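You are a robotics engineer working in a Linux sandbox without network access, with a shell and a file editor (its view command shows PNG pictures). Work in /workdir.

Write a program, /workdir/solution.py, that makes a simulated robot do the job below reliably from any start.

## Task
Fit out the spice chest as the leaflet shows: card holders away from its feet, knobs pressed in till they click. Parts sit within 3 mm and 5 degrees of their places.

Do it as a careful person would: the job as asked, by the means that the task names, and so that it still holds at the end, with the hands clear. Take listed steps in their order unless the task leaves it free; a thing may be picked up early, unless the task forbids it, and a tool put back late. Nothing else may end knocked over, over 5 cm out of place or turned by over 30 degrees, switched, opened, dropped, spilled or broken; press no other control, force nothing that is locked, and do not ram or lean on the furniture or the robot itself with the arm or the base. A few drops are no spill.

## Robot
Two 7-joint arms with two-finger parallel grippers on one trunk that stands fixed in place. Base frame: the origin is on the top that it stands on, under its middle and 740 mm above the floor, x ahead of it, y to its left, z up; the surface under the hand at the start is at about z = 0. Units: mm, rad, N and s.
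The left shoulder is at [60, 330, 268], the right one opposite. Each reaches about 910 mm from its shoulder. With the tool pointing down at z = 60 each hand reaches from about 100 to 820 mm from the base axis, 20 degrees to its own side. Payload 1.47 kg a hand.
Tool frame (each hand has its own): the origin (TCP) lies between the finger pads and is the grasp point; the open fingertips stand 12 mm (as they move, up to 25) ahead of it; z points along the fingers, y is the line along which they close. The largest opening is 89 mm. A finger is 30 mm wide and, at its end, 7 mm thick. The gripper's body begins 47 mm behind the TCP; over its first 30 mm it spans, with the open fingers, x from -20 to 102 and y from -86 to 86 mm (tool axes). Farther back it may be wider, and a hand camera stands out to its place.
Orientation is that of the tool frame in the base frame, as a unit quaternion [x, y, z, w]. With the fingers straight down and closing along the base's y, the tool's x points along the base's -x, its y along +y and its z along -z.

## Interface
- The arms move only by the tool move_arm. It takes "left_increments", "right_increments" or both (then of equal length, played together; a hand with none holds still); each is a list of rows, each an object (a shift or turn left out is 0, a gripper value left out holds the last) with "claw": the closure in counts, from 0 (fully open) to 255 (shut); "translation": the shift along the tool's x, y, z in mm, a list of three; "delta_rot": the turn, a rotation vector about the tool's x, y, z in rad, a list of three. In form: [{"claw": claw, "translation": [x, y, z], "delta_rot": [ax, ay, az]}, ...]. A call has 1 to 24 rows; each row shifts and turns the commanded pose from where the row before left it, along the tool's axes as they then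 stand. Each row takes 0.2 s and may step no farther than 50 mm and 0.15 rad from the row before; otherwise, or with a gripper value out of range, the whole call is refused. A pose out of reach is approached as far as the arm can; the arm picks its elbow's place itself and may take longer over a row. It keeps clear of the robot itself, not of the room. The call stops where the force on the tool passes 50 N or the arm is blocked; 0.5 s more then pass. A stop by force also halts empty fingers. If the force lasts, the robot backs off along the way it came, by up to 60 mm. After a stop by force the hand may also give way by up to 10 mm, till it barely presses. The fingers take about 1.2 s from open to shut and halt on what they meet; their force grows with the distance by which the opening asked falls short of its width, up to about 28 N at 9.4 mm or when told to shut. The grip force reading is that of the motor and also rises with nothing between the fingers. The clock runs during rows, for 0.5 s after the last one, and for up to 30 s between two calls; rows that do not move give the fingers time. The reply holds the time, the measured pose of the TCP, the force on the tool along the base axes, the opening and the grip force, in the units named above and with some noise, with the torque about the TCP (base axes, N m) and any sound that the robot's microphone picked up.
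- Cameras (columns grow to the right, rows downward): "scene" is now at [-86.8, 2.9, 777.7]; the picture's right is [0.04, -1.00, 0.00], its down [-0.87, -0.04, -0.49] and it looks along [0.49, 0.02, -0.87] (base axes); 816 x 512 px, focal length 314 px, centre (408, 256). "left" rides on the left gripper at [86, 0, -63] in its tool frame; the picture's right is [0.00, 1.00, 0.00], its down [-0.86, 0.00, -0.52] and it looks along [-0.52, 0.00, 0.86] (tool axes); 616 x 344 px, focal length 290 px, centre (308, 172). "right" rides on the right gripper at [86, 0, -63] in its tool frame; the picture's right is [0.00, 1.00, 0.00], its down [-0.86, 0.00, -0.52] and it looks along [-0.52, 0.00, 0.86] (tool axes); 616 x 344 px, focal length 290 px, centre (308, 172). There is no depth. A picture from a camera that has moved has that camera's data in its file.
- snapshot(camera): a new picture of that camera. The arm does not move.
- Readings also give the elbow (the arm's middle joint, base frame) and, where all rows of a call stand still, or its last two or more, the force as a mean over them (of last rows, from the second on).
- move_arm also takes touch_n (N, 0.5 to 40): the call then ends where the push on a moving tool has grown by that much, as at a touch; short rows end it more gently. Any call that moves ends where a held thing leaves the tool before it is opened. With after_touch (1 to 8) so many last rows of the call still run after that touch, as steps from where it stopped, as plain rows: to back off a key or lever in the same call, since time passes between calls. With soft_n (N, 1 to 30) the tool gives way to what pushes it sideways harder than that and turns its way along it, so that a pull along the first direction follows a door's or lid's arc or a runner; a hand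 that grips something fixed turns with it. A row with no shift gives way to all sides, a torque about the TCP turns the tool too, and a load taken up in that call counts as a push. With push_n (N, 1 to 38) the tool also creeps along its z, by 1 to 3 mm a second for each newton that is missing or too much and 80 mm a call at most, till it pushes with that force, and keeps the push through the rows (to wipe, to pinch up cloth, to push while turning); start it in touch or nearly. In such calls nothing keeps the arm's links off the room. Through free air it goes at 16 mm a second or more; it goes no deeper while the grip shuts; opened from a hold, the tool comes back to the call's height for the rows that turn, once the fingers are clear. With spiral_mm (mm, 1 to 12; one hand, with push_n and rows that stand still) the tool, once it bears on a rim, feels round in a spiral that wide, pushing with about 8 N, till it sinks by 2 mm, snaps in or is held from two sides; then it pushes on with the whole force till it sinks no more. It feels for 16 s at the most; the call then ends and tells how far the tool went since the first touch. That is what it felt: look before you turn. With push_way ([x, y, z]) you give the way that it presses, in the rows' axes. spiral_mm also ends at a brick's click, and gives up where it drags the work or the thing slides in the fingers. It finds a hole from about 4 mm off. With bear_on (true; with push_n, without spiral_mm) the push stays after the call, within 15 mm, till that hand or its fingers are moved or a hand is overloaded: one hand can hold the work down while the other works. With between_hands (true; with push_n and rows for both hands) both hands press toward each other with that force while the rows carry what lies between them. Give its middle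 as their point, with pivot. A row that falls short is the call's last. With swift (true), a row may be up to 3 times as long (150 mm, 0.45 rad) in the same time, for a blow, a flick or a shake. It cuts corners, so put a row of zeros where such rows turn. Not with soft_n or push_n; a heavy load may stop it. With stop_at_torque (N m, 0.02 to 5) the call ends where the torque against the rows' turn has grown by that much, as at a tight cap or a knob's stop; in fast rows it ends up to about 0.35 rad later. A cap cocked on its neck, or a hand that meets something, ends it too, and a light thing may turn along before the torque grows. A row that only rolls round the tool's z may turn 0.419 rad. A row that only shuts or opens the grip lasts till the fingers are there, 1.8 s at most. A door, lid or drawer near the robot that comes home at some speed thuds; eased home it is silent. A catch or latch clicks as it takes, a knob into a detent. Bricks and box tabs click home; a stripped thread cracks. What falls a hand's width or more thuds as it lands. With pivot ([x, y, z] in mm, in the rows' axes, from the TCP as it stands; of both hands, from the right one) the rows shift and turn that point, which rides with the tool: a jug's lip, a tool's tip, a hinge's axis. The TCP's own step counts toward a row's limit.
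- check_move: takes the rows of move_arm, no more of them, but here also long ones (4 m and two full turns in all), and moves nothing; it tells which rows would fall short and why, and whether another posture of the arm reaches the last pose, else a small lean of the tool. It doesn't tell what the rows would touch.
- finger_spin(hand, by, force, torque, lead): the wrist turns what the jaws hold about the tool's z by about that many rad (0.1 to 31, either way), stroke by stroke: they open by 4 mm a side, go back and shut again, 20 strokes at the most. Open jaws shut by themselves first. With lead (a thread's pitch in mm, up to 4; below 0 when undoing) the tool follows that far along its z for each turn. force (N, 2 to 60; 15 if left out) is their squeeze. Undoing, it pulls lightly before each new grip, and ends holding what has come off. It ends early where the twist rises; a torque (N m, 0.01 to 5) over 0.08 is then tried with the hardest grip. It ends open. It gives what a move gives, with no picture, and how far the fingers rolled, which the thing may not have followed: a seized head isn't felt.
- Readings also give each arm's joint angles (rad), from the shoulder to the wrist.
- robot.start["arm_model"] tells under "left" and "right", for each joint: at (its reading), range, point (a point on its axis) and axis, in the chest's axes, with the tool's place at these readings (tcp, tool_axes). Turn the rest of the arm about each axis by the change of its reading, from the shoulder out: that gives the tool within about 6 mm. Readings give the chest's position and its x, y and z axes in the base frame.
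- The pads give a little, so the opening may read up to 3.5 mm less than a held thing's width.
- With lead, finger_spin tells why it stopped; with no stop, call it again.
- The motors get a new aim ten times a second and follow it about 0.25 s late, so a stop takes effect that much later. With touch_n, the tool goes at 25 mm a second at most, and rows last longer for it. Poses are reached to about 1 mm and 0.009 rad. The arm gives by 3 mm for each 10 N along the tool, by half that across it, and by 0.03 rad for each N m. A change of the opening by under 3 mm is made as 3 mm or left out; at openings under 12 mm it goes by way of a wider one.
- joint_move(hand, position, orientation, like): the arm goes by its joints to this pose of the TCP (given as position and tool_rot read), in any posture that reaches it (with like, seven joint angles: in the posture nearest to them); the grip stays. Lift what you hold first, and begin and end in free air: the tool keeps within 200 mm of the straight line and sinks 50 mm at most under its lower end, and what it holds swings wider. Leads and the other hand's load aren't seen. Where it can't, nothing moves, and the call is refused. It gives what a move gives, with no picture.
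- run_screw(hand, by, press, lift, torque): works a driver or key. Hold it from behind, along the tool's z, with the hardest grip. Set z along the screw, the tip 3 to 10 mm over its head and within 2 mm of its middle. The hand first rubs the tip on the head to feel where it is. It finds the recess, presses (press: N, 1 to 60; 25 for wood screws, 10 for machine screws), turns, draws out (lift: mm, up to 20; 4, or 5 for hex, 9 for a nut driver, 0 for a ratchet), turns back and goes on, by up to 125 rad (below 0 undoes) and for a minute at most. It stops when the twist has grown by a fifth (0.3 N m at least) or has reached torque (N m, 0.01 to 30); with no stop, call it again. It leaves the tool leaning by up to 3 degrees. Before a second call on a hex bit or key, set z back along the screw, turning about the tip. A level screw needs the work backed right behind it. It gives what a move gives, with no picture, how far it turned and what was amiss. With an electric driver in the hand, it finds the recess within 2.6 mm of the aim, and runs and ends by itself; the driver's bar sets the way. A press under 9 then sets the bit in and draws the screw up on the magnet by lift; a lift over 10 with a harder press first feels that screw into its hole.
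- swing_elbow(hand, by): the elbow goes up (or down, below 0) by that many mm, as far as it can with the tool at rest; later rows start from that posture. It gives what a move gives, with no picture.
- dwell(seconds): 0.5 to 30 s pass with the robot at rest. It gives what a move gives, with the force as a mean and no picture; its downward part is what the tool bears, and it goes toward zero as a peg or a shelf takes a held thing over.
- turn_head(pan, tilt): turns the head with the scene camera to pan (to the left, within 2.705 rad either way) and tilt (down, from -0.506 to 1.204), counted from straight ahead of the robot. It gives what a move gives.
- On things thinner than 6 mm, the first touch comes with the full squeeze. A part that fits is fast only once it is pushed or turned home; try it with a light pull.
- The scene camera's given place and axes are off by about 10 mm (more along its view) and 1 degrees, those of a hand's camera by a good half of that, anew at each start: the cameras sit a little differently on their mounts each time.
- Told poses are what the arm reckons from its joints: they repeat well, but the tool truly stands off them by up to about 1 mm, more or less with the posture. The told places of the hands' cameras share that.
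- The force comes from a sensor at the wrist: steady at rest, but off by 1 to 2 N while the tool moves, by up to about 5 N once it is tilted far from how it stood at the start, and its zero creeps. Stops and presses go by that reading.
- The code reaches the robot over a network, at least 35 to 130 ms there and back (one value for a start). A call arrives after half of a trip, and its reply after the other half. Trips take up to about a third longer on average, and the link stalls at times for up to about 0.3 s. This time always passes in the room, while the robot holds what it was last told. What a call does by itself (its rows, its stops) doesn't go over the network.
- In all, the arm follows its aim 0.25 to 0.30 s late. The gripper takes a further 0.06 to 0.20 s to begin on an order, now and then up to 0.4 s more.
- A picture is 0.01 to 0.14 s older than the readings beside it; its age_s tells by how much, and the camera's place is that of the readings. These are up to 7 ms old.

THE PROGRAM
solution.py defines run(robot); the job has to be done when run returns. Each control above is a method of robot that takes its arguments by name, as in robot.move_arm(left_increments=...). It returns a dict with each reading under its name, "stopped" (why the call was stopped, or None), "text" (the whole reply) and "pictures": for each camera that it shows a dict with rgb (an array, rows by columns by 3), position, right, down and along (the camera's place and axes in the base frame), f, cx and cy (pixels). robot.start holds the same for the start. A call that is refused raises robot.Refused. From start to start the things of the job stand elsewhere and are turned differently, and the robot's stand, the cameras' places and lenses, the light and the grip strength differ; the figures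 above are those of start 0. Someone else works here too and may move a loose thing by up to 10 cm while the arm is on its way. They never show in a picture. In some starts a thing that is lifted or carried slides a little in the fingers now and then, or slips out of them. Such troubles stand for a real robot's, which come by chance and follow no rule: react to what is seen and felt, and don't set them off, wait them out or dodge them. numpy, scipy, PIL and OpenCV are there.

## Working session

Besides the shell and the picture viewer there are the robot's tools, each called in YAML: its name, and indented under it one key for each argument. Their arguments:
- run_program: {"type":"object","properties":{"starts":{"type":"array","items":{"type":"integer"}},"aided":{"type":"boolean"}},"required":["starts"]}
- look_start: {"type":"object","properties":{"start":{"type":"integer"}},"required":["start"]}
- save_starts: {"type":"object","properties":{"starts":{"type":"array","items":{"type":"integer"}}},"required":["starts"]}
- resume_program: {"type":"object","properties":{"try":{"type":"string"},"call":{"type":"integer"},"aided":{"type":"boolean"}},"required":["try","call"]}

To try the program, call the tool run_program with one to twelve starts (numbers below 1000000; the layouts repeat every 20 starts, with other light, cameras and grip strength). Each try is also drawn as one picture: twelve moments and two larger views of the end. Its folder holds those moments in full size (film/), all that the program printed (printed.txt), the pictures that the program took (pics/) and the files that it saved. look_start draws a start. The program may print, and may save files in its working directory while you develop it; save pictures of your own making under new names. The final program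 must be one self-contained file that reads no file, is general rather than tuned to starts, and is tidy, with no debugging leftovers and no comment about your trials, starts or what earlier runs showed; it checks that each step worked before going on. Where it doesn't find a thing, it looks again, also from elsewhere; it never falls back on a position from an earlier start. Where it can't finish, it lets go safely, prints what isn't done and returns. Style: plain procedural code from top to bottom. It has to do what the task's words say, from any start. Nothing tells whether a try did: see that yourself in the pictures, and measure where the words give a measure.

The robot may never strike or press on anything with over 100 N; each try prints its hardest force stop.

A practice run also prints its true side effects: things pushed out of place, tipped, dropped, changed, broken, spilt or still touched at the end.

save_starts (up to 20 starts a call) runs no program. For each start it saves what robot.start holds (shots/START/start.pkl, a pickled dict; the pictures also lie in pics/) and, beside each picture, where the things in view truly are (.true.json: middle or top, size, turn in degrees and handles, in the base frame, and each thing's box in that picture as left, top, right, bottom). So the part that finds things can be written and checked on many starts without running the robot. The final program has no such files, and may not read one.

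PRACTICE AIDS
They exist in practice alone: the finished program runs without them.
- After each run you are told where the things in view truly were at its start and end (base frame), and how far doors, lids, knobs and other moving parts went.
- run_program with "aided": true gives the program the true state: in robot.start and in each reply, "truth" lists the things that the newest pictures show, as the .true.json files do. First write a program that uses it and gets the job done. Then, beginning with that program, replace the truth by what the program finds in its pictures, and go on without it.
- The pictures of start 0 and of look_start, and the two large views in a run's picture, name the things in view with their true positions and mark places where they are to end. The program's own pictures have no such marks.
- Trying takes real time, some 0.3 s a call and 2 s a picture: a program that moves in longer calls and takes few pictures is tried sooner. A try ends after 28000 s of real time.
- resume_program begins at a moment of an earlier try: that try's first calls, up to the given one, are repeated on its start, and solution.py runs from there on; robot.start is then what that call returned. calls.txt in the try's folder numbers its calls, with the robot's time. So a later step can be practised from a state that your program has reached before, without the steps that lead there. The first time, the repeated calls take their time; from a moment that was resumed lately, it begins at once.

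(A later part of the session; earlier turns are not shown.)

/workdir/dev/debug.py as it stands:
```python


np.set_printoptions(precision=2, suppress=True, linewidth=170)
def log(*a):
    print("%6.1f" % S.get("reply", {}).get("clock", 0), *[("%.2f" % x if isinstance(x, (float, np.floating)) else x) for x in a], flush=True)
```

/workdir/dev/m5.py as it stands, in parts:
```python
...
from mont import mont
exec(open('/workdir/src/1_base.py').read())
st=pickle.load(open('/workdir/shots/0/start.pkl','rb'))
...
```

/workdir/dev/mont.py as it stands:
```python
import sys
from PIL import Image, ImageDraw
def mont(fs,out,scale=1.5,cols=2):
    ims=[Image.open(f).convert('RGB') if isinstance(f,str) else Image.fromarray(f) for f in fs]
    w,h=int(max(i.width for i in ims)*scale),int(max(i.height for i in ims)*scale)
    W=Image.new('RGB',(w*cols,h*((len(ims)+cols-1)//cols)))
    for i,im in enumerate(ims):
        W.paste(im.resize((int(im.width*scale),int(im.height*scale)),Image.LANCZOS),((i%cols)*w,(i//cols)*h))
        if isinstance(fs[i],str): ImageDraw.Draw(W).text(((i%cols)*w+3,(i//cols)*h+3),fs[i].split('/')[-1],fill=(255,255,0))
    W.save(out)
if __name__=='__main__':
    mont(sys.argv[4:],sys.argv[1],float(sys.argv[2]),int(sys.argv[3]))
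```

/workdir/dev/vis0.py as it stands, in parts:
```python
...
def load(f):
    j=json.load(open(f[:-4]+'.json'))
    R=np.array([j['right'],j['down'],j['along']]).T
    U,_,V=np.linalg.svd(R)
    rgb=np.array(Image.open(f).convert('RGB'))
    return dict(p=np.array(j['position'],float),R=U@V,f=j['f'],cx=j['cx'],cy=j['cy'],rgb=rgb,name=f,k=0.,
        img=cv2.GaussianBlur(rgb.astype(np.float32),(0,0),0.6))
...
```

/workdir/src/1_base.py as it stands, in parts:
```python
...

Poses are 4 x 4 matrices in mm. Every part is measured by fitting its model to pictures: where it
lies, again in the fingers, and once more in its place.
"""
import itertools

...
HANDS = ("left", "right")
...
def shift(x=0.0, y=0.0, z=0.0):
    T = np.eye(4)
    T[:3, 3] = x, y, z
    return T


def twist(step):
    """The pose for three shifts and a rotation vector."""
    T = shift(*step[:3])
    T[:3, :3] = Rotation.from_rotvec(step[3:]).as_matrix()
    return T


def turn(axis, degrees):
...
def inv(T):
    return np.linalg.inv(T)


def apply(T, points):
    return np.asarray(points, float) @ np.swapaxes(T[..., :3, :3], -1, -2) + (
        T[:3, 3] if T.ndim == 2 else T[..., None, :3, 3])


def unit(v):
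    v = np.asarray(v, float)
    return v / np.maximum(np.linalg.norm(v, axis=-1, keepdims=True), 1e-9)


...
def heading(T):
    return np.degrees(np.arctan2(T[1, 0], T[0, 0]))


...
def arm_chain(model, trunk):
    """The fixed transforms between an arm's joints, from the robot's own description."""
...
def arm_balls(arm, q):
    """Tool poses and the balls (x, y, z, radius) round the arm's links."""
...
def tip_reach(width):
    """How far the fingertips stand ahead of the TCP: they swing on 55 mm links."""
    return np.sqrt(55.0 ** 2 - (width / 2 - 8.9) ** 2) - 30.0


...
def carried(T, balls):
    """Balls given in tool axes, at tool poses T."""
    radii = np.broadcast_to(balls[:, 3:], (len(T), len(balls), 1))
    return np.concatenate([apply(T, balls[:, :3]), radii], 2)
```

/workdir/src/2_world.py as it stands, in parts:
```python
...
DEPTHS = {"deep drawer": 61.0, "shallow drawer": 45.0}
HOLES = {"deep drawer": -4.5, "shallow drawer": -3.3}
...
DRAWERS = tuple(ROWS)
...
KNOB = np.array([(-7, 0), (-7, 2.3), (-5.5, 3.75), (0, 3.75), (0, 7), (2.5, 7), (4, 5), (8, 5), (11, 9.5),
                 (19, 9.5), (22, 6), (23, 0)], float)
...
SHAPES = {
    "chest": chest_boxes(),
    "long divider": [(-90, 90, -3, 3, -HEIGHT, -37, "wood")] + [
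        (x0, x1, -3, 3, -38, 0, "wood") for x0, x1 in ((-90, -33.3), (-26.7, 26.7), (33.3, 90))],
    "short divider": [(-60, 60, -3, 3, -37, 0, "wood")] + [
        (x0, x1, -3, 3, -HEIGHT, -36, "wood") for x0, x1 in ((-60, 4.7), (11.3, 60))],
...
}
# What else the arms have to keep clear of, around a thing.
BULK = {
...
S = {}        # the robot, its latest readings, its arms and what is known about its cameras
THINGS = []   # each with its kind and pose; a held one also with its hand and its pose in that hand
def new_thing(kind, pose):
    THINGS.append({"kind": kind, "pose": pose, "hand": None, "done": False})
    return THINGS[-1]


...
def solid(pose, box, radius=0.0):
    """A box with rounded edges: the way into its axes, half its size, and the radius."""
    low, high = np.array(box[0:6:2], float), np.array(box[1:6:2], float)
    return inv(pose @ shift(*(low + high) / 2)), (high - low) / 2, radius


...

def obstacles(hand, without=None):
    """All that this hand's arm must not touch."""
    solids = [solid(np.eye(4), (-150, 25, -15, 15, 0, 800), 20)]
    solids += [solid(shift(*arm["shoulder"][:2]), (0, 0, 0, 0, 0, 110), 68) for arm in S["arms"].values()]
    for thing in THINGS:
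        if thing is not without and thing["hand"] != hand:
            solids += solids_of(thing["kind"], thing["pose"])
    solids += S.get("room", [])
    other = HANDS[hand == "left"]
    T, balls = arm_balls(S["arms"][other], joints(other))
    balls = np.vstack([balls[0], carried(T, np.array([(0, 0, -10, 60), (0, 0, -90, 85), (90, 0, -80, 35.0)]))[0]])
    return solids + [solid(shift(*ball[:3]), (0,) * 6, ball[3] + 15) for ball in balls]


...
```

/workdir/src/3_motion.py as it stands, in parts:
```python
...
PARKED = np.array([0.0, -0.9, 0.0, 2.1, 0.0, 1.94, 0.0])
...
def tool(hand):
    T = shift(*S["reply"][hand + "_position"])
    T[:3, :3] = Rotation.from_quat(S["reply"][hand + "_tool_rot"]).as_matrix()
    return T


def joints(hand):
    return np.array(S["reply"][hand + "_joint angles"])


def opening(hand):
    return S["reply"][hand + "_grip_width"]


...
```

View /workdir/pics/a.png

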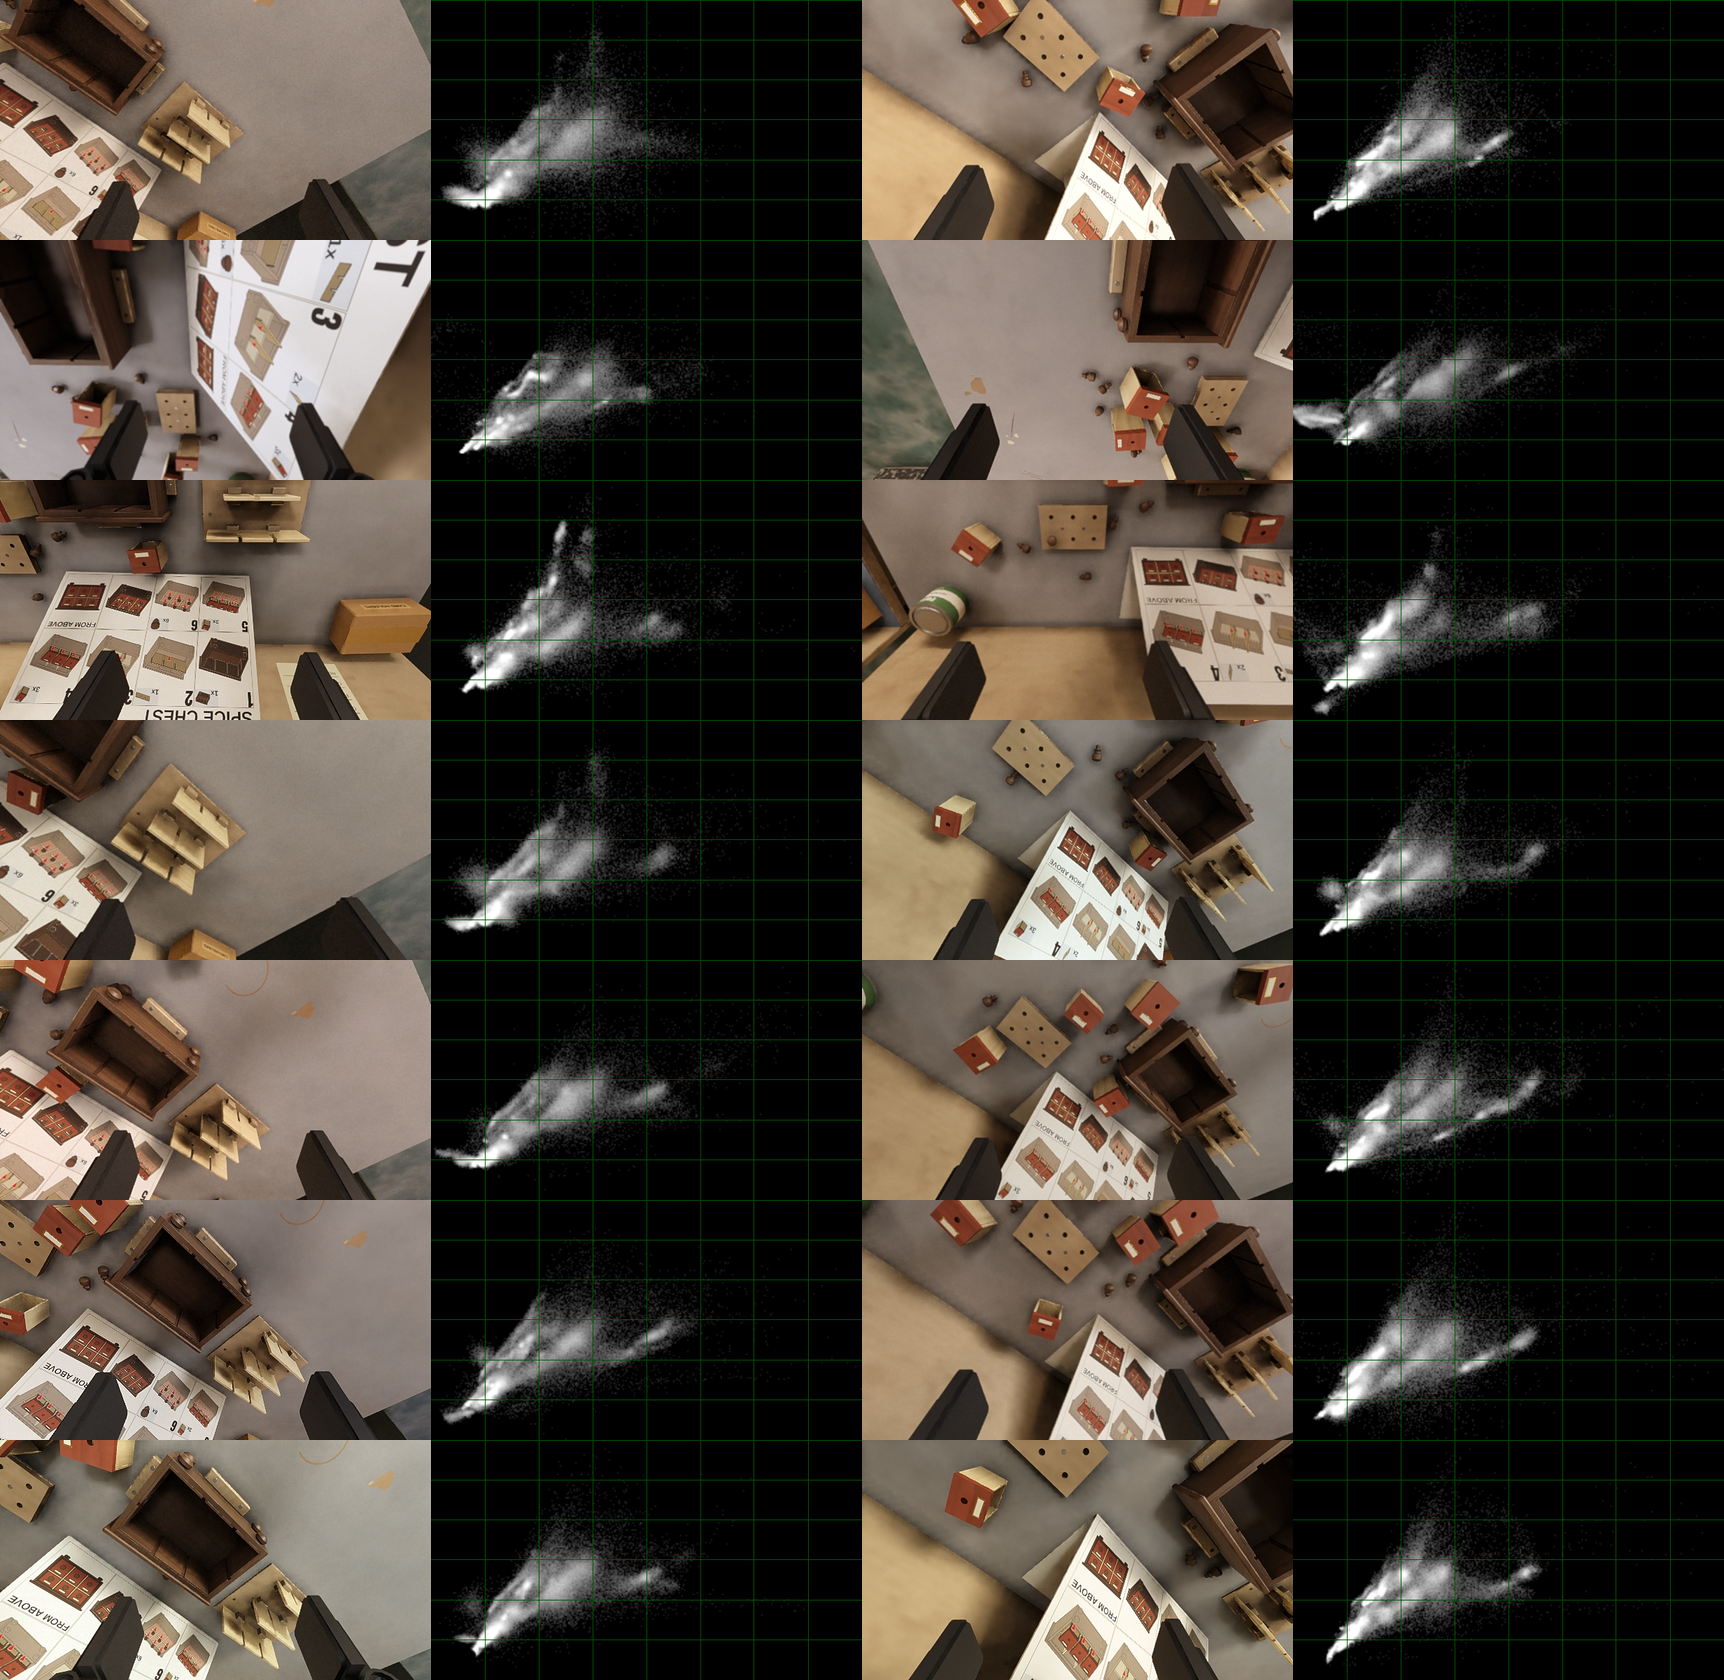

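```bash
cd /workdir && cat > src/4_vision.py <<'E'


# ---------------------------------------------------------------- fitting models to pictures

COLOURS = (None, "grey", "white", "wood", "dark", "red")
PLANAR = np.array([15, 15, 1e-3, 1e-5, 1e-5, 0.2])   # how far a standing thing's pose may give in a fit


def ramp(value, zero, one):
    return np.clip((value - zero) / (one - zero), 0, 1)


def picture_from(camera, shot):
    """A picture with its camera's pose, its edges and how well each pixel matches each colour."""
    told = shift(*shot["position"])
    told[:3, :3] = Rotation.from_matrix(np.transpose([shot["right"], shot["down"], shot["along"]])).as_matrix()
    rgb = cv2.GaussianBlur(np.asarray(shot["rgb"], np.float32), (0, 0), 0.7)
    value = rgb.mean(2)
    warm, yellow = np.log((rgb[..., 0] + 4) / (rgb[..., 1] + 4)), np.log((rgb[..., 1] + 4) / (rgb[..., 2] + 4))
    grey = (np.abs(warm - 0.04) < 0.14) & (np.abs(yellow - 0.04) < 0.14) & (value > 60) & (value < 200)
    cast = [np.median(np.r_[part[grey][::5], np.full(500, usual)]) for part, usual in ((warm, 0.09), (yellow, 0.1), (value, 130))]
    warm, yellow, light = warm - cast[0], yellow - cast[1], value / cast[2]
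    hue, strength = np.degrees(np.arctan2(yellow, warm)), np.hypot(warm, yellow)
    colours = [np.zeros_like(value),
               ramp(strength, 0.2, 0.1),
               ramp(strength, 0.25, 0.15) * ramp(light, 1.1, 1.3),
               ramp(strength, 0.08, 0.16) * ramp(hue, 42, 52) * ramp(hue, 120, 100),
               ramp(strength, 0.1, 0.22) * ramp(hue, 18, 28) * ramp(hue, 62, 50) * ramp(light, 1.05, 0.8),
               ramp(strength, 0.22, 0.36) * ramp(hue, 36, 29) * ramp(hue, -10, 0) * ramp(light, 0.2, 0.3)]
    across, down = (cv2.Sobel(rgb, cv2.CV_32F, *way, scale=0.125) for way in ((1, 0), (0, 1)))
    slopes = np.dstack([(across * across).sum(2), 2 * (across * down).sum(2), (down * down).sum(2)])
    slopes /= (slopes[..., 0] + slopes[..., 2] + (0.05 * (value + 40)) ** 2)[..., None]
    picture = {"camera": camera, "told": told, "pose": told @ twist(S["mount"][camera]), "f": shot["f"], "rgb": rgb,
               "centre": np.array([shot["cx"], shot["cy"]]) - 0.5, "colours": np.dstack(colours), "slopes": slopes}
    if camera in HANDS:
        picture["tool"] = tool(camera)
        picture["robot"] = [solid(tool(camera), box, 1.5) for box in finger_boxes(opening(camera))]
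    else:
        picture["robot"] = [solid(np.eye(4), (-90, 30, -25, 25, 0, 280))] + [
            solid(shift(*ball[:3]), (0,) * 6, 0.9 * ball[3]) for hand in HANDS for ball in robot_balls(hand)]
    return picture


def look(camera):
    return picture_from(camera, S["robot"].snapshot(camera=camera)["pictures"][camera])


def finger_boxes(width):
    tip, half = tip_reach(width), width / 2
    return [(-16, 16, *sorted((side * (half + 1), side * (half + thick))), -47, tip - back)
            for side in (-1, 1) for thick, back in ((7, 0), (14, 11))]


def pixels(picture, points):
    """Where points in the camera's axes show in its picture."""
    return points[..., :2] / np.maximum(points[..., 2:], 1) * picture["f"] + picture["centre"]


def within(picture, at, border=3):
    return ((at >= border) & (at <= np.array(picture["rgb"].shape[1::-1]) - 1 - border)).all(-1)


def sample(image, at, way=cv2.INTER_LINEAR):
    at = at.astype(np.float32)
    return cv2.remap(image, at[..., 0], at[..., 1], way, borderMode=cv2.BORDER_REPLICATE)


def unhidden(eye, points, solids, grow=0.0):
    """Which points the eye sees past the solids."""
    clear = np.ones(len(points), bool)
    if not len(points):
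        return clear
    middle = points.mean(0)
    spread = np.linalg.norm(points - middle, axis=1).max()
    sight = np.linspace(eye, middle, 12)
    for into, half, radius in solids:
        half = half + radius + grow - 0.05
        if np.linalg.norm(np.maximum(np.abs(apply(into, sight)) - half, 0), axis=1).min() < spread + 50:
            start = apply(into, eye)
            way = apply(into, points) - start + 1e-9
            one, other = (-half - start) / way, (half - start) / way
            enter, leave = np.minimum(one, other).max(1), np.maximum(one, other).min(1)
            clear &= (enter >= leave) | (enter > 1) | (leave < 0)
    return clear


def hiders(picture, without=None):
    return picture["robot"] + [solid(thing["pose"], box) for thing in THINGS if thing is not without
                               for box in SHAPES[thing["kind"]]]


@functools.cache
def box_model(kind):
    """Points on a shape's edges with their directions, and points on its skin with their colours."""
    boxes = SHAPES[kind]
    low, high = (np.array([box[first:6:2] for box in boxes], float) for first in (0, 1))
    size = np.linalg.norm(high.max(0) - low.min(0))

    def colour_at(points):
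        found = np.zeros(len(points), int)
        for box, a, b in zip(boxes, low, high):
            found[((points > a) & (points < b)).all(1)] = COLOURS.index(box[6])
        return found

    def spaced(a, b, step):
        count = max(round((b - a) / step), 1)
        return a + (np.arange(count) + 0.5) * (b - a) / count

    edges, skin = [], []
    for (box, a, b), axis in itertools.product(zip(boxes, low, high), range(3)):
        along, u, v = np.roll(np.eye(3), -axis, 0) * [[1], [0.1], [0.1]]
        grid = [spaced(a[i], b[i], size / 55) if i == axis else (a[i], b[i]) for i in range(3)]
        points = np.array(list(itertools.product(*grid)))
        q = [colour_at(points + s * u + t * v) for s in (-1, 1) for t in (-1, 1)]
        flat = ((q[0] == q[1]) & (q[2] == q[3])) | ((q[0] == q[2]) & (q[1] == q[3]))
        edges += [np.r_[point, along] for point in points[~flat]]
        grid = [(a[i], b[i]) if i == axis else spaced(a[i], b[i], size / 9) for i in range(3)]
        points = np.array(list(itertools.product(*grid)))
        bare = colour_at(points + 0.1 * along) * colour_at(points - 0.1 * along) == 0
        skin += [np.r_[point, COLOURS.index(box[6])] for point in points[bare]]
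    for x, y, z, radius in BORES.get(kind, []):
        edges += [(x + radius * np.cos(t), y + radius * np.sin(t), z, -np.sin(t), np.cos(t), 0) for t in np.arange(16) * np.pi / 8]
    skin = np.array(skin)
    if kind in DRAWERS:
        card = DEPTHS[kind] / 2 - 8.7
        skin = skin[(skin[:, 2] < 0) | (np.abs(skin[:, 0]) > 15) | (np.abs(skin[:, 1] - card) > 6)]
        skin = np.vstack([skin, [(x, card + y, 1, COLOURS.index("white")) for x in range(-10, 11, 4) for y in (-1.5, 1.5)]])
    return np.unique(np.round(edges, 3), axis=0), skin


@functools.cache
def knob_model():
    """A grid of points on the knob with their normals."""
    length = np.r_[0, np.cumsum(np.linalg.norm(np.diff(KNOB, axis=0), axis=1))]
    line = np.column_stack([np.interp(np.arange(0, length[-1], 0.5), length, column) for column in KNOB.T])
    dz, dr = unit(np.gradient(line, axis=0)).T
    angle = np.arange(48) * np.pi / 24

    def turned(z, r):
        return np.dstack([np.outer(r, np.cos(angle)), np.outer(r, np.sin(angle)), np.outer(z, np.ones(48))])

    return turned(*line.T), turned(-dr, dz)


def outward(kind, eye):
    """The edges and the skin of a shape that face an eye, all in the shape's axes."""
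    if kind != "knob":
        own = [solid(np.eye(4), box) for box in SHAPES[kind]]
        return [part[unhidden(eye, part[:, :3], own)] for part in box_model(kind)]
    points, normals = knob_model()
    facing = ((eye - points) * normals).sum(2) > 0
    rim = (facing != np.roll(facing, 1, 1)) | (facing != np.vstack([facing[:1], facing[:-1]]))
    rays = unit(points[rim] - eye)
    probes = (points[rim] + 0.5 * normals[rim])[:, None] + np.arange(-25.0, 25)[:, None] * rays[:, None]
    free = (np.hypot(probes[..., 0], probes[..., 1]) >= np.interp(probes[..., 2], *KNOB.T)).all(1)
    skin = 0.8 * points[::3, ::4][facing[::3, ::4]] + [0, 0, 2]
    return (np.hstack([points[rim], unit(np.cross(normals[rim], rays))])[free],
            np.c_[skin, np.full(len(skin), COLOURS.index("dark"))])


def image_normals(picture, seen, edges):
    at = pixels(picture, apply(seen, edges[:, :3]))
    along = unit(pixels(picture, apply(seen, edges[:, :3] + 0.1 * edges[:, 3:])) - at)
    return at, np.c_[-along[:, 1], along[:, 0]]


def scores(picture, kind, pose, solids, shifts=np.zeros((1, 3))):
    """How well edges and colours match with the shape at each shift from the pose, and how much of it shows."""
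    eye, seen = picture["pose"][:3, 3], inv(picture["pose"]) @ pose
    total, shown = 0, 0
    for part in outward(kind, apply(inv(pose), eye)):
        part = part[::len(part) // 130 + 1] if len(shifts) > 1 else part
        at = pixels(picture, apply(seen, part[:, :3]) + (shifts @ picture["pose"][:3, :3])[:, None])
        shows = within(picture, at) & unhidden(eye, apply(pose, part[:, :3]), solids)
        column, row = np.where(shows, np.moveaxis(at, 2, 0) + 0.5, 0).astype(int)
        if part.shape[1] == 6:
            x, y = image_normals(picture, seen, part)[1].T
            match = (picture["slopes"][row, column] * np.c_[x * x, x * y, y * y]).sum(2)
        else:
            match = picture["colours"][row, column, part[:, 3].astype(int)]
        total += 0.5 * np.where(shows, match, 0.4).mean(1)
        shown += 0.5 * shows.mean(1)
    return total, shown


def search(picture, kind, poses, span, solids):
    """The best match among the poses, each shifted by up to span over the table: its score and pose."""
    best = (0.0, poses[0])
    for pose in poses:
        step = max(1.5 * np.linalg.norm(pose[:3, 3] - picture["pose"][:3, 3]) / picture["f"], span / 12)
        steps = np.arange(-round(span / step), round(span / step) + 1) * step
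        shifts = np.array(list(itertools.product(steps, steps, [0.0])))
        match = scores(picture, kind, pose, solids, shifts)[0]
        if match.max() > best[0]:
            best = (match.max(), shift(*shifts[match.argmax()]) @ pose)
    return best


def edge_near(picture, at, normals, width):
    """The nearest clear edge across each point: its offset in pixels, and whether there is one."""
    steps = np.arange(-width - 1, width + 1.01, 0.5)
    profile = sample(picture["rgb"], at[:, None] + steps[:, None] * normals[:, None], cv2.INTER_CUBIC)
    slope = np.linalg.norm(profile[:, 2:] - profile[:, :-2], axis=2)
    before, peak, after = slope[:, :-2], slope[:, 1:-1], slope[:, 2:]
    merit = np.where((peak >= before) & (peak > after), peak * np.exp(-(steps[2:-2] / width) ** 2), 0)
    pick = np.arange(len(at)), merit.argmax(1)
    offset = steps[2:-2][pick[1]] + 0.25 * (before - after)[pick] / np.minimum((before - 2 * peak + after)[pick], -1e-6)
    return offset, (merit[pick] > 0) & (peak[pick] > 0.035 * (profile.mean((1, 2)) + 60))


def fit(views, give, widths=(4, 2.5, 1.5, 1.5)):
    """Adjusts parameters, each free by about its give, until the shapes' edges lie on those of the pictures.

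    A view is a picture, a kind, the solids that may hide it, and its pose in the camera's axes as a function
    of the parameters. Gives the parameters and the share of the edge points that were found in place.
    """
    x = np.zeros(len(give))
    for width in widths:
        pairs, count = [], 0
        for picture, kind, solids, seen in views:
            T = seen(x)
            edges = outward(kind, inv(T)[:3, 3])[0]
            at, normals = image_normals(picture, T, edges)
            shows = within(picture, at) & unhidden(picture["pose"][:3, 3], apply(picture["pose"] @ T, edges[:, :3]), solids)
            if shows.any():
                edges, at, normals, count = edges[shows], at[shows], normals[shows], count + shows.sum()
                offset, found = edge_near(picture, at, normals, width)
                pairs.append((picture, seen, edges[found, :3], normals[found], ((at * normals).sum(1) + offset)[found]))
        if not pairs:
            return x, 0.0

        def misses(y):
            return np.concatenate([(pixels(picture, apply(seen(y), points)) * normals).sum(1) - where
                                   for picture, seen, points, normals, where in pairs])

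        miss = misses(x)
        J = np.column_stack([(misses(x + 1e-3 * nudge) - miss) * 1e3 for nudge in np.diag(give)])
        step = np.zeros(len(x))
        for _ in range(6):
            weight = 1 / (1 + ((miss + J @ step) / (0.25 * width)) ** 2)
            step = -np.linalg.solve(J.T @ (weight[:, None] * J) + np.eye(len(x)), J.T @ (weight * miss) + x / give)
        x = x + step * give
    S["last fit"] = pairs, x #D
    return x, (np.abs(miss + J @ step) < 0.8).sum() / count


def nudged(pose, step):
    """The pose moved by a step along, and turned about, the room's axes through its own origin."""
    T = twist(np.r_[0, 0, 0, step[3:]]) @ pose
    T[:3, 3] = pose[:3, 3] + step[:3]
    return T


def refine(picture, kind, pose, solids, give=PLANAR, **options):
    into = inv(picture["pose"])
    x, share = fit([(picture, kind, solids, lambda x: into @ nudged(pose, x))], give, **options)
    return nudged(pose, x), share


def match_near(picture, kind, poses, span, solids):
    """Searches coarsely, then finely, then fits. Gives the score, how much shows, and the pose."""
    pose = search(picture, kind, poses, span, solids)[1]
    pose = search(picture, kind, [nudged(pose, np.radians([0, 0, 0, 0, 0, a])) for a in range(-6, 7, 2)], 5, solids)[1]
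    pose = refine(picture, kind, pose, solids)[0]
    score, shown = scores(picture, kind, pose, solids)
    return score[0], shown[0], pose


def patches(picture, colour, height, size, solids, least=0.45):
    """Places at a height where a patch of about this size and colour shows that nothing known accounts for."""
    step = max(size / 8, 2.5)
    grid = np.dstack(np.meshgrid(np.arange(-100, 950, step), np.arange(-750, 750, step), [height])).astype(float)
    at = pixels(picture, apply(inv(picture["pose"]), grid))
    match = sample(np.ascontiguousarray(picture["colours"][..., COLOURS.index(colour)]), at) * within(picture, at)
    match[match > 0] *= unhidden(picture["pose"][:3, 3], grid[match > 0], solids, 3.0)
    match = cv2.GaussianBlur(match, (0, 0), 0.3 * size / step)
    tops = (match >= cv2.dilate(match, np.ones((7, 7)))) & (match > least)
    return grid[tops][np.argsort(-match[tops])]
E
python3 - <<'E'
s=open('/workdir/src/1_base.py').read()
s=s.replace("import itertools","import functools\nimport itertools")
open('/workdir/src/1_base.py','w').write(s)
s=open('/workdir/src/2_world.py').read()
s=s.replace('''# What else the arms''','''BLOCK_HOLES = [(x, y) for x in (-42, 0, 42) for y in (-21, 21)]
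BORES = {"block": [(x, y, 20, 4.5) for x, y in BLOCK_HOLES], **{kind: [(0, y, 0, 3.9)] for kind, y in HOLES.items()}}
# What else the arms''')
s=s.replace('''    other = HANDS[hand == "left"]
    T, balls = arm_balls(S["arms"][other], joints(other))
    balls = np.vstack([balls[0], carried(T, np.array([(0, 0, -10, 60), (0, 0, -90, 85), (90, 0, -80, 35.0)]))[0]])
    return solids + [solid(shift(*ball[:3]), (0,) * 6, ball[3] + 15) for ball in balls]
''','''    return solids + [solid(shift(*ball[:3]), (0,) * 6, ball[3] + 15) for ball in robot_balls(HANDS[hand == "left"])]
''')
s=s.replace('''def obstacles(''','''def robot_balls(hand):
    """A few balls round an arm and its hand as they stand."""
    T, balls = arm_balls(S["arms"][hand], joints(hand))
    gripper = np.array([(0, -45, -15, 35), (0, 45, -15, 35), (0, 0, -85, 70), (0, 0, -150, 45), (90, 0, -80, 30.0)])
    return np.vstack([balls[0], carried(T, gripper)[0]])


def obstacles(''')
open('/workdir/src/2_world.py','w').write(s)
E
cat > dev/off.py <<'E'
# offline helpers: exec the sources, load saved pictures
import sys,glob,json,pickle,time,os
from PIL import Image
for f in sorted(glob.glob('/workdir/src/[0-9]_*.py')): exec(compile(open(f).read(),f,'exec'))
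exec(open('/workdir/dev/debug.py').read())
sys.path.insert(0,'/workdir/dev')
from mont import mont
def start(s):
    st=pickle.load(open(f'/workdir/shots/{s%20}/start.pkl','rb'))
    S.update(reply=dict(st),arms={h:arm_chain(st['arm_model'][h],shift(0,0,268)) for h in HANDS},mount={c:np.zeros(6) for c in ('left','right','scene')})
    THINGS.clear(); return st
MOUNT=np.eye(4); MOUNT[:3,:3]=np.array([[0,1,0],[-0.8545,0,-0.5194],[-0.5194,0,0.8545]]).T; MOUNT[:3,3]=86,0,-63
def pic(f,width=88.7,parked=False):
    j=json.load(open(f[:-4]+'.json')); j['rgb']=np.array(Image.open(f).convert('RGB')); cam=f[:-4].split('_')[-1].rstrip('0123456789')
    if cam in HANDS:
        T=np.eye(4); T[:3,:3]=np.transpose([j['right'],j['down'],j['along']]); T[:3,3]=j['position']; T=T@inv(MOUNT)
        S['reply'][cam+'_position']=T[:3,3]; S['reply'][cam+'_tool_rot']=Rotation.from_matrix(T[:3,:3]).as_quat(); S['reply'][cam+'_grip_width']=width
    if parked:
        for h in HANDS: S['reply'][h+'_joint angles']=PARKED
    p=picture_from(cam,j); p['raw']=j['rgb']; return p
def truth(s):
    out={}
    for c in ('scene','left','right'):
        for t in json.load(open(f'/workdir/shots/{s%20}/pics/000_{c}.true.json'))['things']: out[tuple(t['centre'])]=t
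    return list(out.values())
def mount0():
    S['mount']['left']=np.array([-1.81,-5.89,1.13,.0063,.0002,.0092]); S['mount']['right']=np.array([-1.89,2.04,3.4,.0071,.0101,.0073])
E
cat >> dev/debug.py <<'E'
def overlay(p, items=None, s=2, crop=None):
    im = cv2.resize(p.get('raw', p['rgb']).clip(0, 255).astype(np.uint8), None, fx=s, fy=s, interpolation=cv2.INTER_CUBIC)
    allp = []
    for it in (items if items is not None else THINGS):
        kind, pose = (it['kind'], it['pose']) if isinstance(it, dict) else it
        T = inv(p['pose']) @ pose; e = outward(kind, inv(T)[:3, 3])[0]
        e = e[unhidden(p['pose'][:3, 3], apply(pose, e[:, :3]), hiders(p, it) if isinstance(it, dict) else p['robot'])]
        at = (pixels(p, apply(T, e[:, :3])) + .5) * s - .5; allp.append(at)
        for q in at:
            if abs(q).max() < 1e4: cv2.circle(im, tuple((q * 16).astype(int).tolist()), 12, (0, 255, 0), -1, cv2.LINE_AA, 4)
    if crop:
        m = np.vstack(allp); c = ((m.min(0) + m.max(0)) / 2).astype(int); x, y = np.maximum(c - crop // 2, 0); im = im[y:y + crop, x:x + crop]
    return im
E
cat > dev/t1.py <<'E'
exec(open('/workdir/dev/off.py').read())
start(0); mount0()
C=shift(451,185)@turn('z',-135)
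ims=[]
R='/workdir/runs/005_start0/pics/'
for f,kind,pose in (('005_left','chest',C),('007_left','chest',C),('016_left','rack',C@shift(-265,42)),('029_right','block',C@shift(275,157)),
    ('024_left','deep drawer',shift(295,290,74)@turn('z',-136)),('039_right','shallow drawer',shift(294,68,74))):
    p=pic(R+f+'.png'); t=time.time()
    sc,sh,T=match_near(p,kind,[pose],12,p['robot']); print(kind,round(sc,2),round(sh,2),(inv(C)@T)[:3,3],heading(T),time.time()-t)
    ims.append(overlay(p,[(kind,T)],1.5))
mont(ims,'/workdir/pics/a.png',1,2)
E
python3 dev/t1.py
```

```text
chest 0.76 0.88 [ 1.13  0.35 -0.  ] -135.05414588494793 0.11667680740356445
chest 0.82 0.98 [ 0.45 -0.    0.  ] -135.02443340313621 0.07769131660461426
rack 0.6 1.0 [-264.76   43.71   -0.  ] -134.97250337654728 0.08218550682067871
block 0.95 1.0 [275.92 157.75   0.  ] -135.0581225425095 0.03663206100463867
deep drawer 0.62 1.0 [  36.87 -183.31   74.  ] -136.1636071513684 0.054433345794677734
shallow drawer 0.81 1.0 [194.63 -27.86  74.  ] 0.17649156964240018 0.05366373062133789
```

View /workdir/pics/a.png

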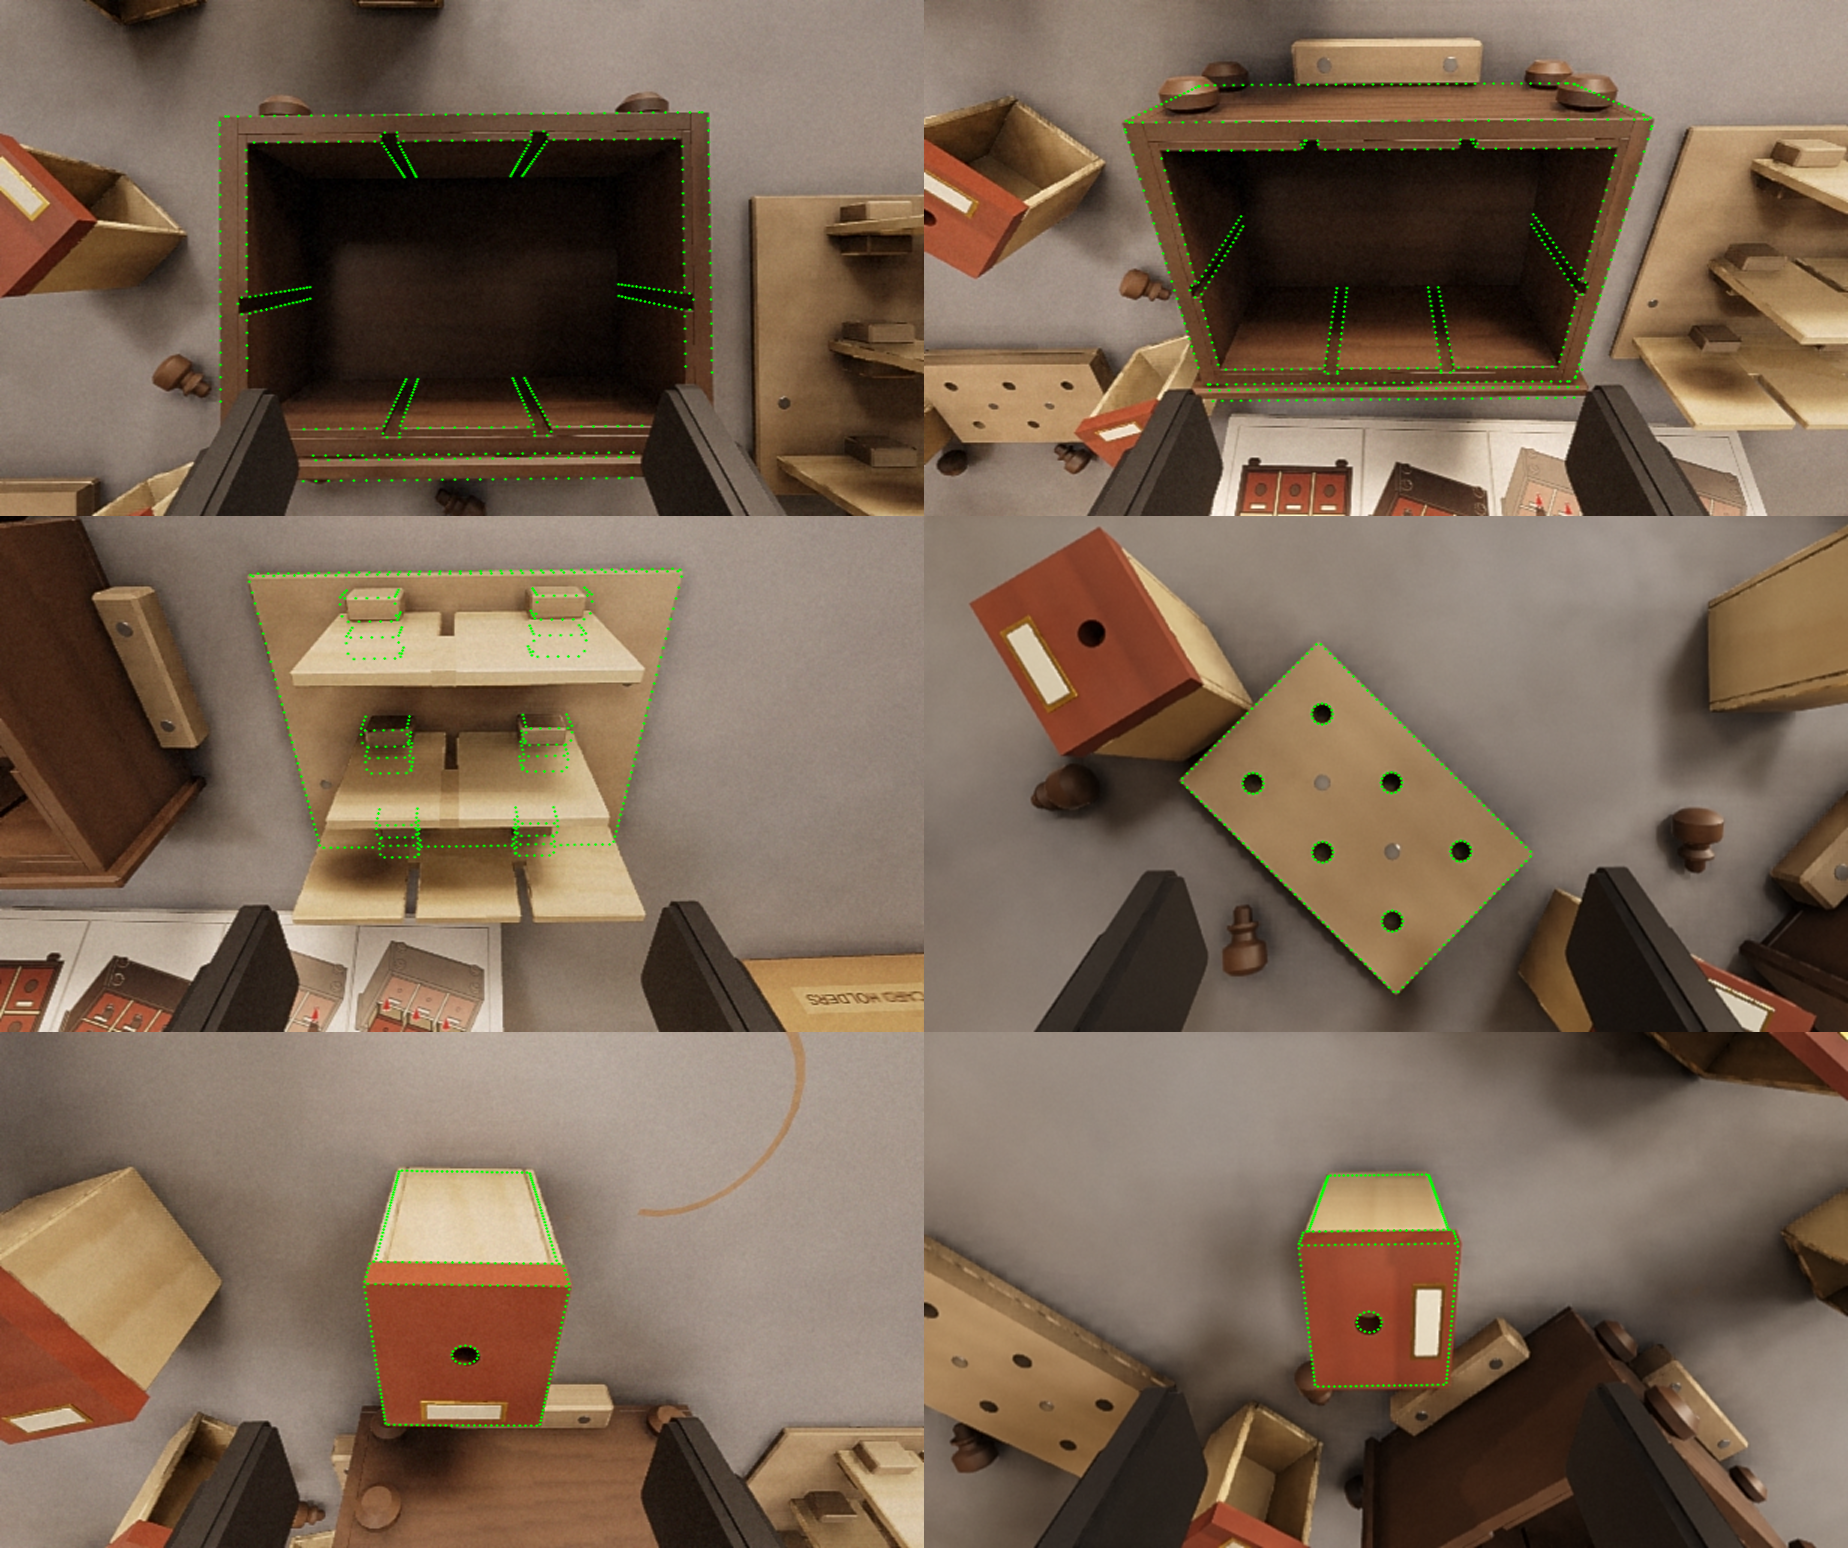

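```bash
cd /workdir && cat > dev/dims.py <<'E'
from scipy.optimize import least_squares
def dims(items, mirror=(0,), widths=(3,2,1.5), pose_give=PLANAR, mount_give=1.0, nuis=0.3, lv_give=1.5):
    """items: (picture, kind, pose, solids, group). Fits level offsets of each kind."""
    kinds=sorted({i[1] for i in items}); groups=sorted({i[4] for i in items}); cams=sorted({i[0]['camera'] for i in items})
    pics=[]; [pics.append(i[0]) for i in items if not any(i[0] is p for p in pics)]
    lv=[]
    for k in kinds:
        for ax in range(3):
            vals={b[2*ax+j] for b in SHAPES[k] for j in (0,1)}
            if ax in mirror and k!='short divider' or (ax==1 and 'divider' in k): vals={abs(v) for v in vals}; lv+=[(k,ax,v,True) for v in sorted(vals)]
            else: lv+=[(k,ax,v,False) for v in sorted(vals)]
        if k in BORES: lv+=[(k,3,0,False),(k,4,0,False)]
    give=np.r_[[lv_give]*len(lv),np.tile(pose_give,len(groups)),np.tile(np.array([1,1,1,.005,.005,.005])*mount_give,len(cams)),np.tile(np.array([1,1,1,.004,.004,.004])*nuis,len(pics)),0.3]
    n0=len(lv); n1=n0+6*len(groups); n2=n1+6*len(cams)
    x=np.zeros(len(give))
    def seen(it,x):
        p,k,pose,so,g=it; gi=groups.index(g); ci=cams.index(p['camera']); pi=[p is q for q in pics].index(True)
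        return inv(p['pose']@twist(x[n1+6*ci:n1+6*ci+6])@twist(x[n2+6*pi:n2+6*pi+6]))@nudged(pose,x[n0+6*gi:n0+6*gi+6])
    def basis(k,e):
        B=np.zeros((len(e),3,len(lv)))
        for j,(kk,ax,v,m) in enumerate(lv):
            if kk!=k: continue
            if ax>2:
                ring=(np.abs(e[:,3:]).max(1)<.999)|(np.min([np.hypot(e[:,0]-b[0],e[:,1]-b[1]) for b in BORES[k]],0)<5)
                if ax==3: B[ring,1,j]=1
                else: B[ring,0,j]=e[ring,4]; B[ring,1,j]=-e[ring,3]
                continue
            if m: s=np.abs(np.abs(e[:,ax])-v)<2e-3; B[s,ax,j]=np.sign(e[s,ax])
            else: B[np.abs(e[:,ax]-v)<2e-3,ax,j]=1
        return B
    for w in widths:
        obs=[]
        for it in items:
            p,k,pose,so,g=it; T=seen(it,x); e=outward(k,inv(T)[:3,3])[0]; B=basis(k,e); e2=e.copy(); e2[:,:3]+=B@x[:n0]
            at,n=image_normals(p,T,e2); sh=within(p,at)&unhidden(p['pose'][:3,3],apply(p['pose']@T,e2[:,:3]),so)
            if not sh.any(): continue
            e,B,at,n=e[sh],B[sh],at[sh],n[sh]; off,f=edge_near(p,at,n,w)
            q=at+off[:,None]*n; v=sample(p['rgb'],np.stack([q+1.5*n,q-1.5*n],1)).mean(2); c=(v[:,0]-v[:,1])/(v.sum(1)+1)
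            obs.append((it,e[f],B[f],n[f],((at*n).sum(1)+off)[f],c[f]))
        def res(y): return np.concatenate([(pixels(it[0],apply(seen(it,y),e[:,:3]+B@y[:n0]))*n).sum(1)-wh-y[-1]*c for it,e,B,n,wh,c in obs])
        r=res(x); J=np.column_stack([(res(x+1e-3*d)-r)*1e3 for d in np.diag(give)]); st=np.zeros(len(x))
        for _ in range(10):
            W=4/(1+((r+J@st)/(.2*w))**2); H=J.T@(W[:,None]*J)+np.eye(len(x)); st=-np.linalg.solve(H,J.T@(W*r)+x/give)
        x=x+st*give
    sd=np.sqrt(np.diag(np.linalg.inv(H)))*give
    for j,l in enumerate(lv):
        info=np.sqrt(1/H[j,j])*lv_give
        if info<0.5: print(l[0],'xyzHR'[l[1]],l[2],'-> %.2f (+-%.2f, %.2f)'%(l[2]+x[j],sd[j],info))
    print('bias',x[-1],'median miss',np.median(np.abs(r+J@st)),'mount',x[n1:n2]*np.tile([1,1,1,100,100,100],len(cams)))
    print('nuisance rms',np.sqrt((x[n2:-1].reshape(-1,6)**2).mean(0))*[1,1,1,1000,1000,1000])
    for gi,g in enumerate(groups): print(g,x[n0+6*gi:n0+6*gi+6]*[1,1,1,57.3,57.3,57.3])
    return x
E
cat > dev/t1.py <<'E'
exec(open('/workdir/dev/off.py').read()); exec(open('/workdir/dev/dims.py').read())
start(0); mount0()
C=shift(451,185)@turn('z',-135)
new_thing('chest',C@shift(.6,0)); new_thing('block',C@shift(275.9,157.7))
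for k,x,y,a in (('deep',295,290,-136),('deep',195,184,-120),('deep',129,52,-106),('shallow',310,-199,-149),('shallow',294,68,0),('shallow',433,-13,65)):
    new_thing(k+' drawer',shift(x,y,74)@turn('z',a))
new_thing('long divider',C@shift(-265,107,80)); new_thing('short divider',C@shift(-265,42,80)); new_thing('short divider',C@shift(-265,-23,80))
items=[]
fs=sorted(glob.glob('/workdir/runs/005_start0/pics/0[0-9][1-9]_[lr]*.png'))+sorted(glob.glob('/workdir/runs/007_start0/pics/0[0-9][1-9]_[lr]*.png'))
for f in fs:
    p=pic(f)
    for i,t in enumerate(THINGS):
        so=hiders(p,t); sc,sh=scores(p,t['kind'],t['pose'],so)
        if sh[0]>.5 and np.linalg.norm(t['pose'][:3,3]-p['pose'][:3,3])<350:
            if 'seen' not in t and i>1: t['pose']=match_near(p,t['kind'],[t['pose']],4,so)[2]; t['seen']=1
            items.append((p,t['kind'],t['pose'],so,i))
print(len(items),[i[4] for i in items])
dims(items)
E
python3 dev/t1.py
```

```text
68 [0, 6, 0, 6, 0, 0, 6, 8, 9, 10, 8, 9, 10, 8, 10, 2, 3, 2, 3, 1, 5, 1, 1, 6, 0, 6, 0, 6, 0, 2, 0, 7, 0, 2, 6, 0, 2, 0, 6, 0, 2, 8, 9, 10, 8, 9, 10, 8, 9, 10, 1, 3, 6, 7, 0, 2, 0, 6, 0, 7, 0, 2, 0, 2, 1, 3, 6, 7]
block x 65 -> 65.00 (+-0.05, 0.03)
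block y -42 -> -42.03 (+-0.87, 0.03)
block y 42 -> 42.03 (+-0.87, 0.02)
block z 0 -> 1.73 (+-0.28, 0.07)
block z 20 -> 17.77 (+-0.27, 0.02)
block H 0 -> 0.00 (+-0.86, 0.03)
block R 0 -> -0.03 (+-0.02, 0.02)
chest x 26.7 -> 26.47 (+-0.03, 0.02)
chest x 33.3 -> 33.55 (+-0.03, 0.02)
chest x 87 -> 86.99 (+-0.06, 0.01)
chest x 90.5 -> 90.41 (+-0.10, 0.07)
chest x 97.5 -> 97.80 (+-0.07, 0.01)
chest x 105 -> 104.79 (+-0.09, 0.04)
chest y -64.5 -> -64.90 (+-0.50, 0.01)
chest y -57.5 -> -57.97 (+-0.50, 0.04)
chest y -54 -> -54.43 (+-0.50, 0.01)
chest y 7.7 -> 7.16 (+-0.50, 0.03)
chest y 14.3 -> 13.95 (+-0.50, 0.03)
chest y 60 -> 60.13 (+-0.50, 0.02)
chest y 63.5 -> 62.82 (+-0.50, 0.06)
chest y 70.5 -> 71.87 (+-0.50, 0.02)
chest y 78.5 -> 79.87 (+-0.50, 0.02)
chest z 0 -> 0.07 (+-0.43, 0.33)
chest z 80.0 -> 79.99 (+-0.23, 0.01)
chest z 84 -> 80.46 (+-0.24, 0.02)
deep drawer x 25.5 -> 26.26 (+-0.03, 0.01)
deep drawer x 26.5 -> 26.50 (+-0.02, 0.01)
deep drawer y -30.5 -> -30.13 (+-0.67, 0.02)
deep drawer y -29.5 -> -29.91 (+-0.67, 0.03)
deep drawer y 29.5 -> 28.34 (+-0.67, 0.03)
deep drawer y 30.5 -> 30.86 (+-0.67, 0.01)
deep drawer z -74.0 -> -73.60 (+-0.25, 0.05)
deep drawer z -10 -> -9.50 (+-0.23, 0.02)
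deep drawer z 0 -> 0.52 (+-0.23, 0.02)
deep drawer H 0 -> 0.83 (+-0.67, 0.04)
deep drawer R 0 -> 0.24 (+-0.03, 0.03)
long divider x 26.7 -> 26.60 (+-0.07, 0.05)
long divider x 33.3 -> 33.40 (+-0.08, 0.04)
long divider x 90 -> 90.06 (+-0.17, 0.04)
long divider y 3 -> 2.30 (+-0.02, 0.02)
long divider z -74.0 -> -73.94 (+-0.39, 0.09)
long divider z -37 -> -37.16 (+-0.37, 0.18)
long divider z 0 -> 0.60 (+-0.29, 0.03)
shallow drawer x 25.5 -> 26.26 (+-0.02, 0.01)
shallow drawer x 26.5 -> 26.51 (+-0.02, 0.01)
shallow drawer y -22.5 -> -21.92 (+-0.67, 0.02)
shallow drawer y -21.5 -> -21.65 (+-0.67, 0.02)
shallow drawer y 21.5 -> 20.66 (+-0.67, 0.02)
shallow drawer y 22.5 -> 23.03 (+-0.67, 0.01)
shallow drawer z -74.0 -> -73.87 (+-0.25, 0.05)
shallow drawer z -10 -> -9.80 (+-0.24, 0.03)
shallow drawer z 0 -> 0.30 (+-0.23, 0.02)
shallow drawer H 0 -> -0.14 (+-0.67, 0.04)
shallow drawer R 0 -> 0.29 (+-0.03, 0.03)
short divider x -60 -> -60.17 (+-0.76, 0.04)
short divider x 4.7 -> 4.70 (+-0.75, 0.04)
short divider x 11.3 -> 11.39 (+-0.75, 0.04)
short divider x 60 -> 60.09 (+-0.75, 0.02)
short divider y 3 -> 2.45 (+-0.01, 0.01)
short divider z -74.0 -> -74.40 (+-0.37, 0.09)
short divider z -37 -> -37.06 (+-0.35, 0.19)
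short divider z 0 -> 0.49 (+-0.27, 0.02)
bias 0.5052324249859166 median miss 0.1937724321809308 mount [ 0.53 -0.34 -0.12 -0.09 -0.2   0.02  0.48  0.15  2.61  0.1  -0.15  0.1 ]
nuisance rms [0.22 0.26 0.25 1.13 1.05 0.78]
0 [-0.04  0.18 -0.   -0.   -0.   -0.04]
1 [ 0.03  0.48 -0.   -0.   -0.   -0.07]
2 [-0.2   0.83  0.   -0.   -0.    0.15]
3 [ 0.98 -0.03 -0.    0.    0.    0.1 ]
5 [ 0.3   2.37  0.    0.    0.   -0.  ]
6 [-0.54  0.69 -0.    0.    0.   -1.41]
7 [-0.23  0.22 -0.   -0.   -0.   -1.72]
8 [-0.05 -0.29  0.    0.    0.    0.19]
9 [-0.11 -0.68 -0.    0.    0.    0.08]
10 [ 0.21 -0.52  0.   -0.    0.   -0.29]
```

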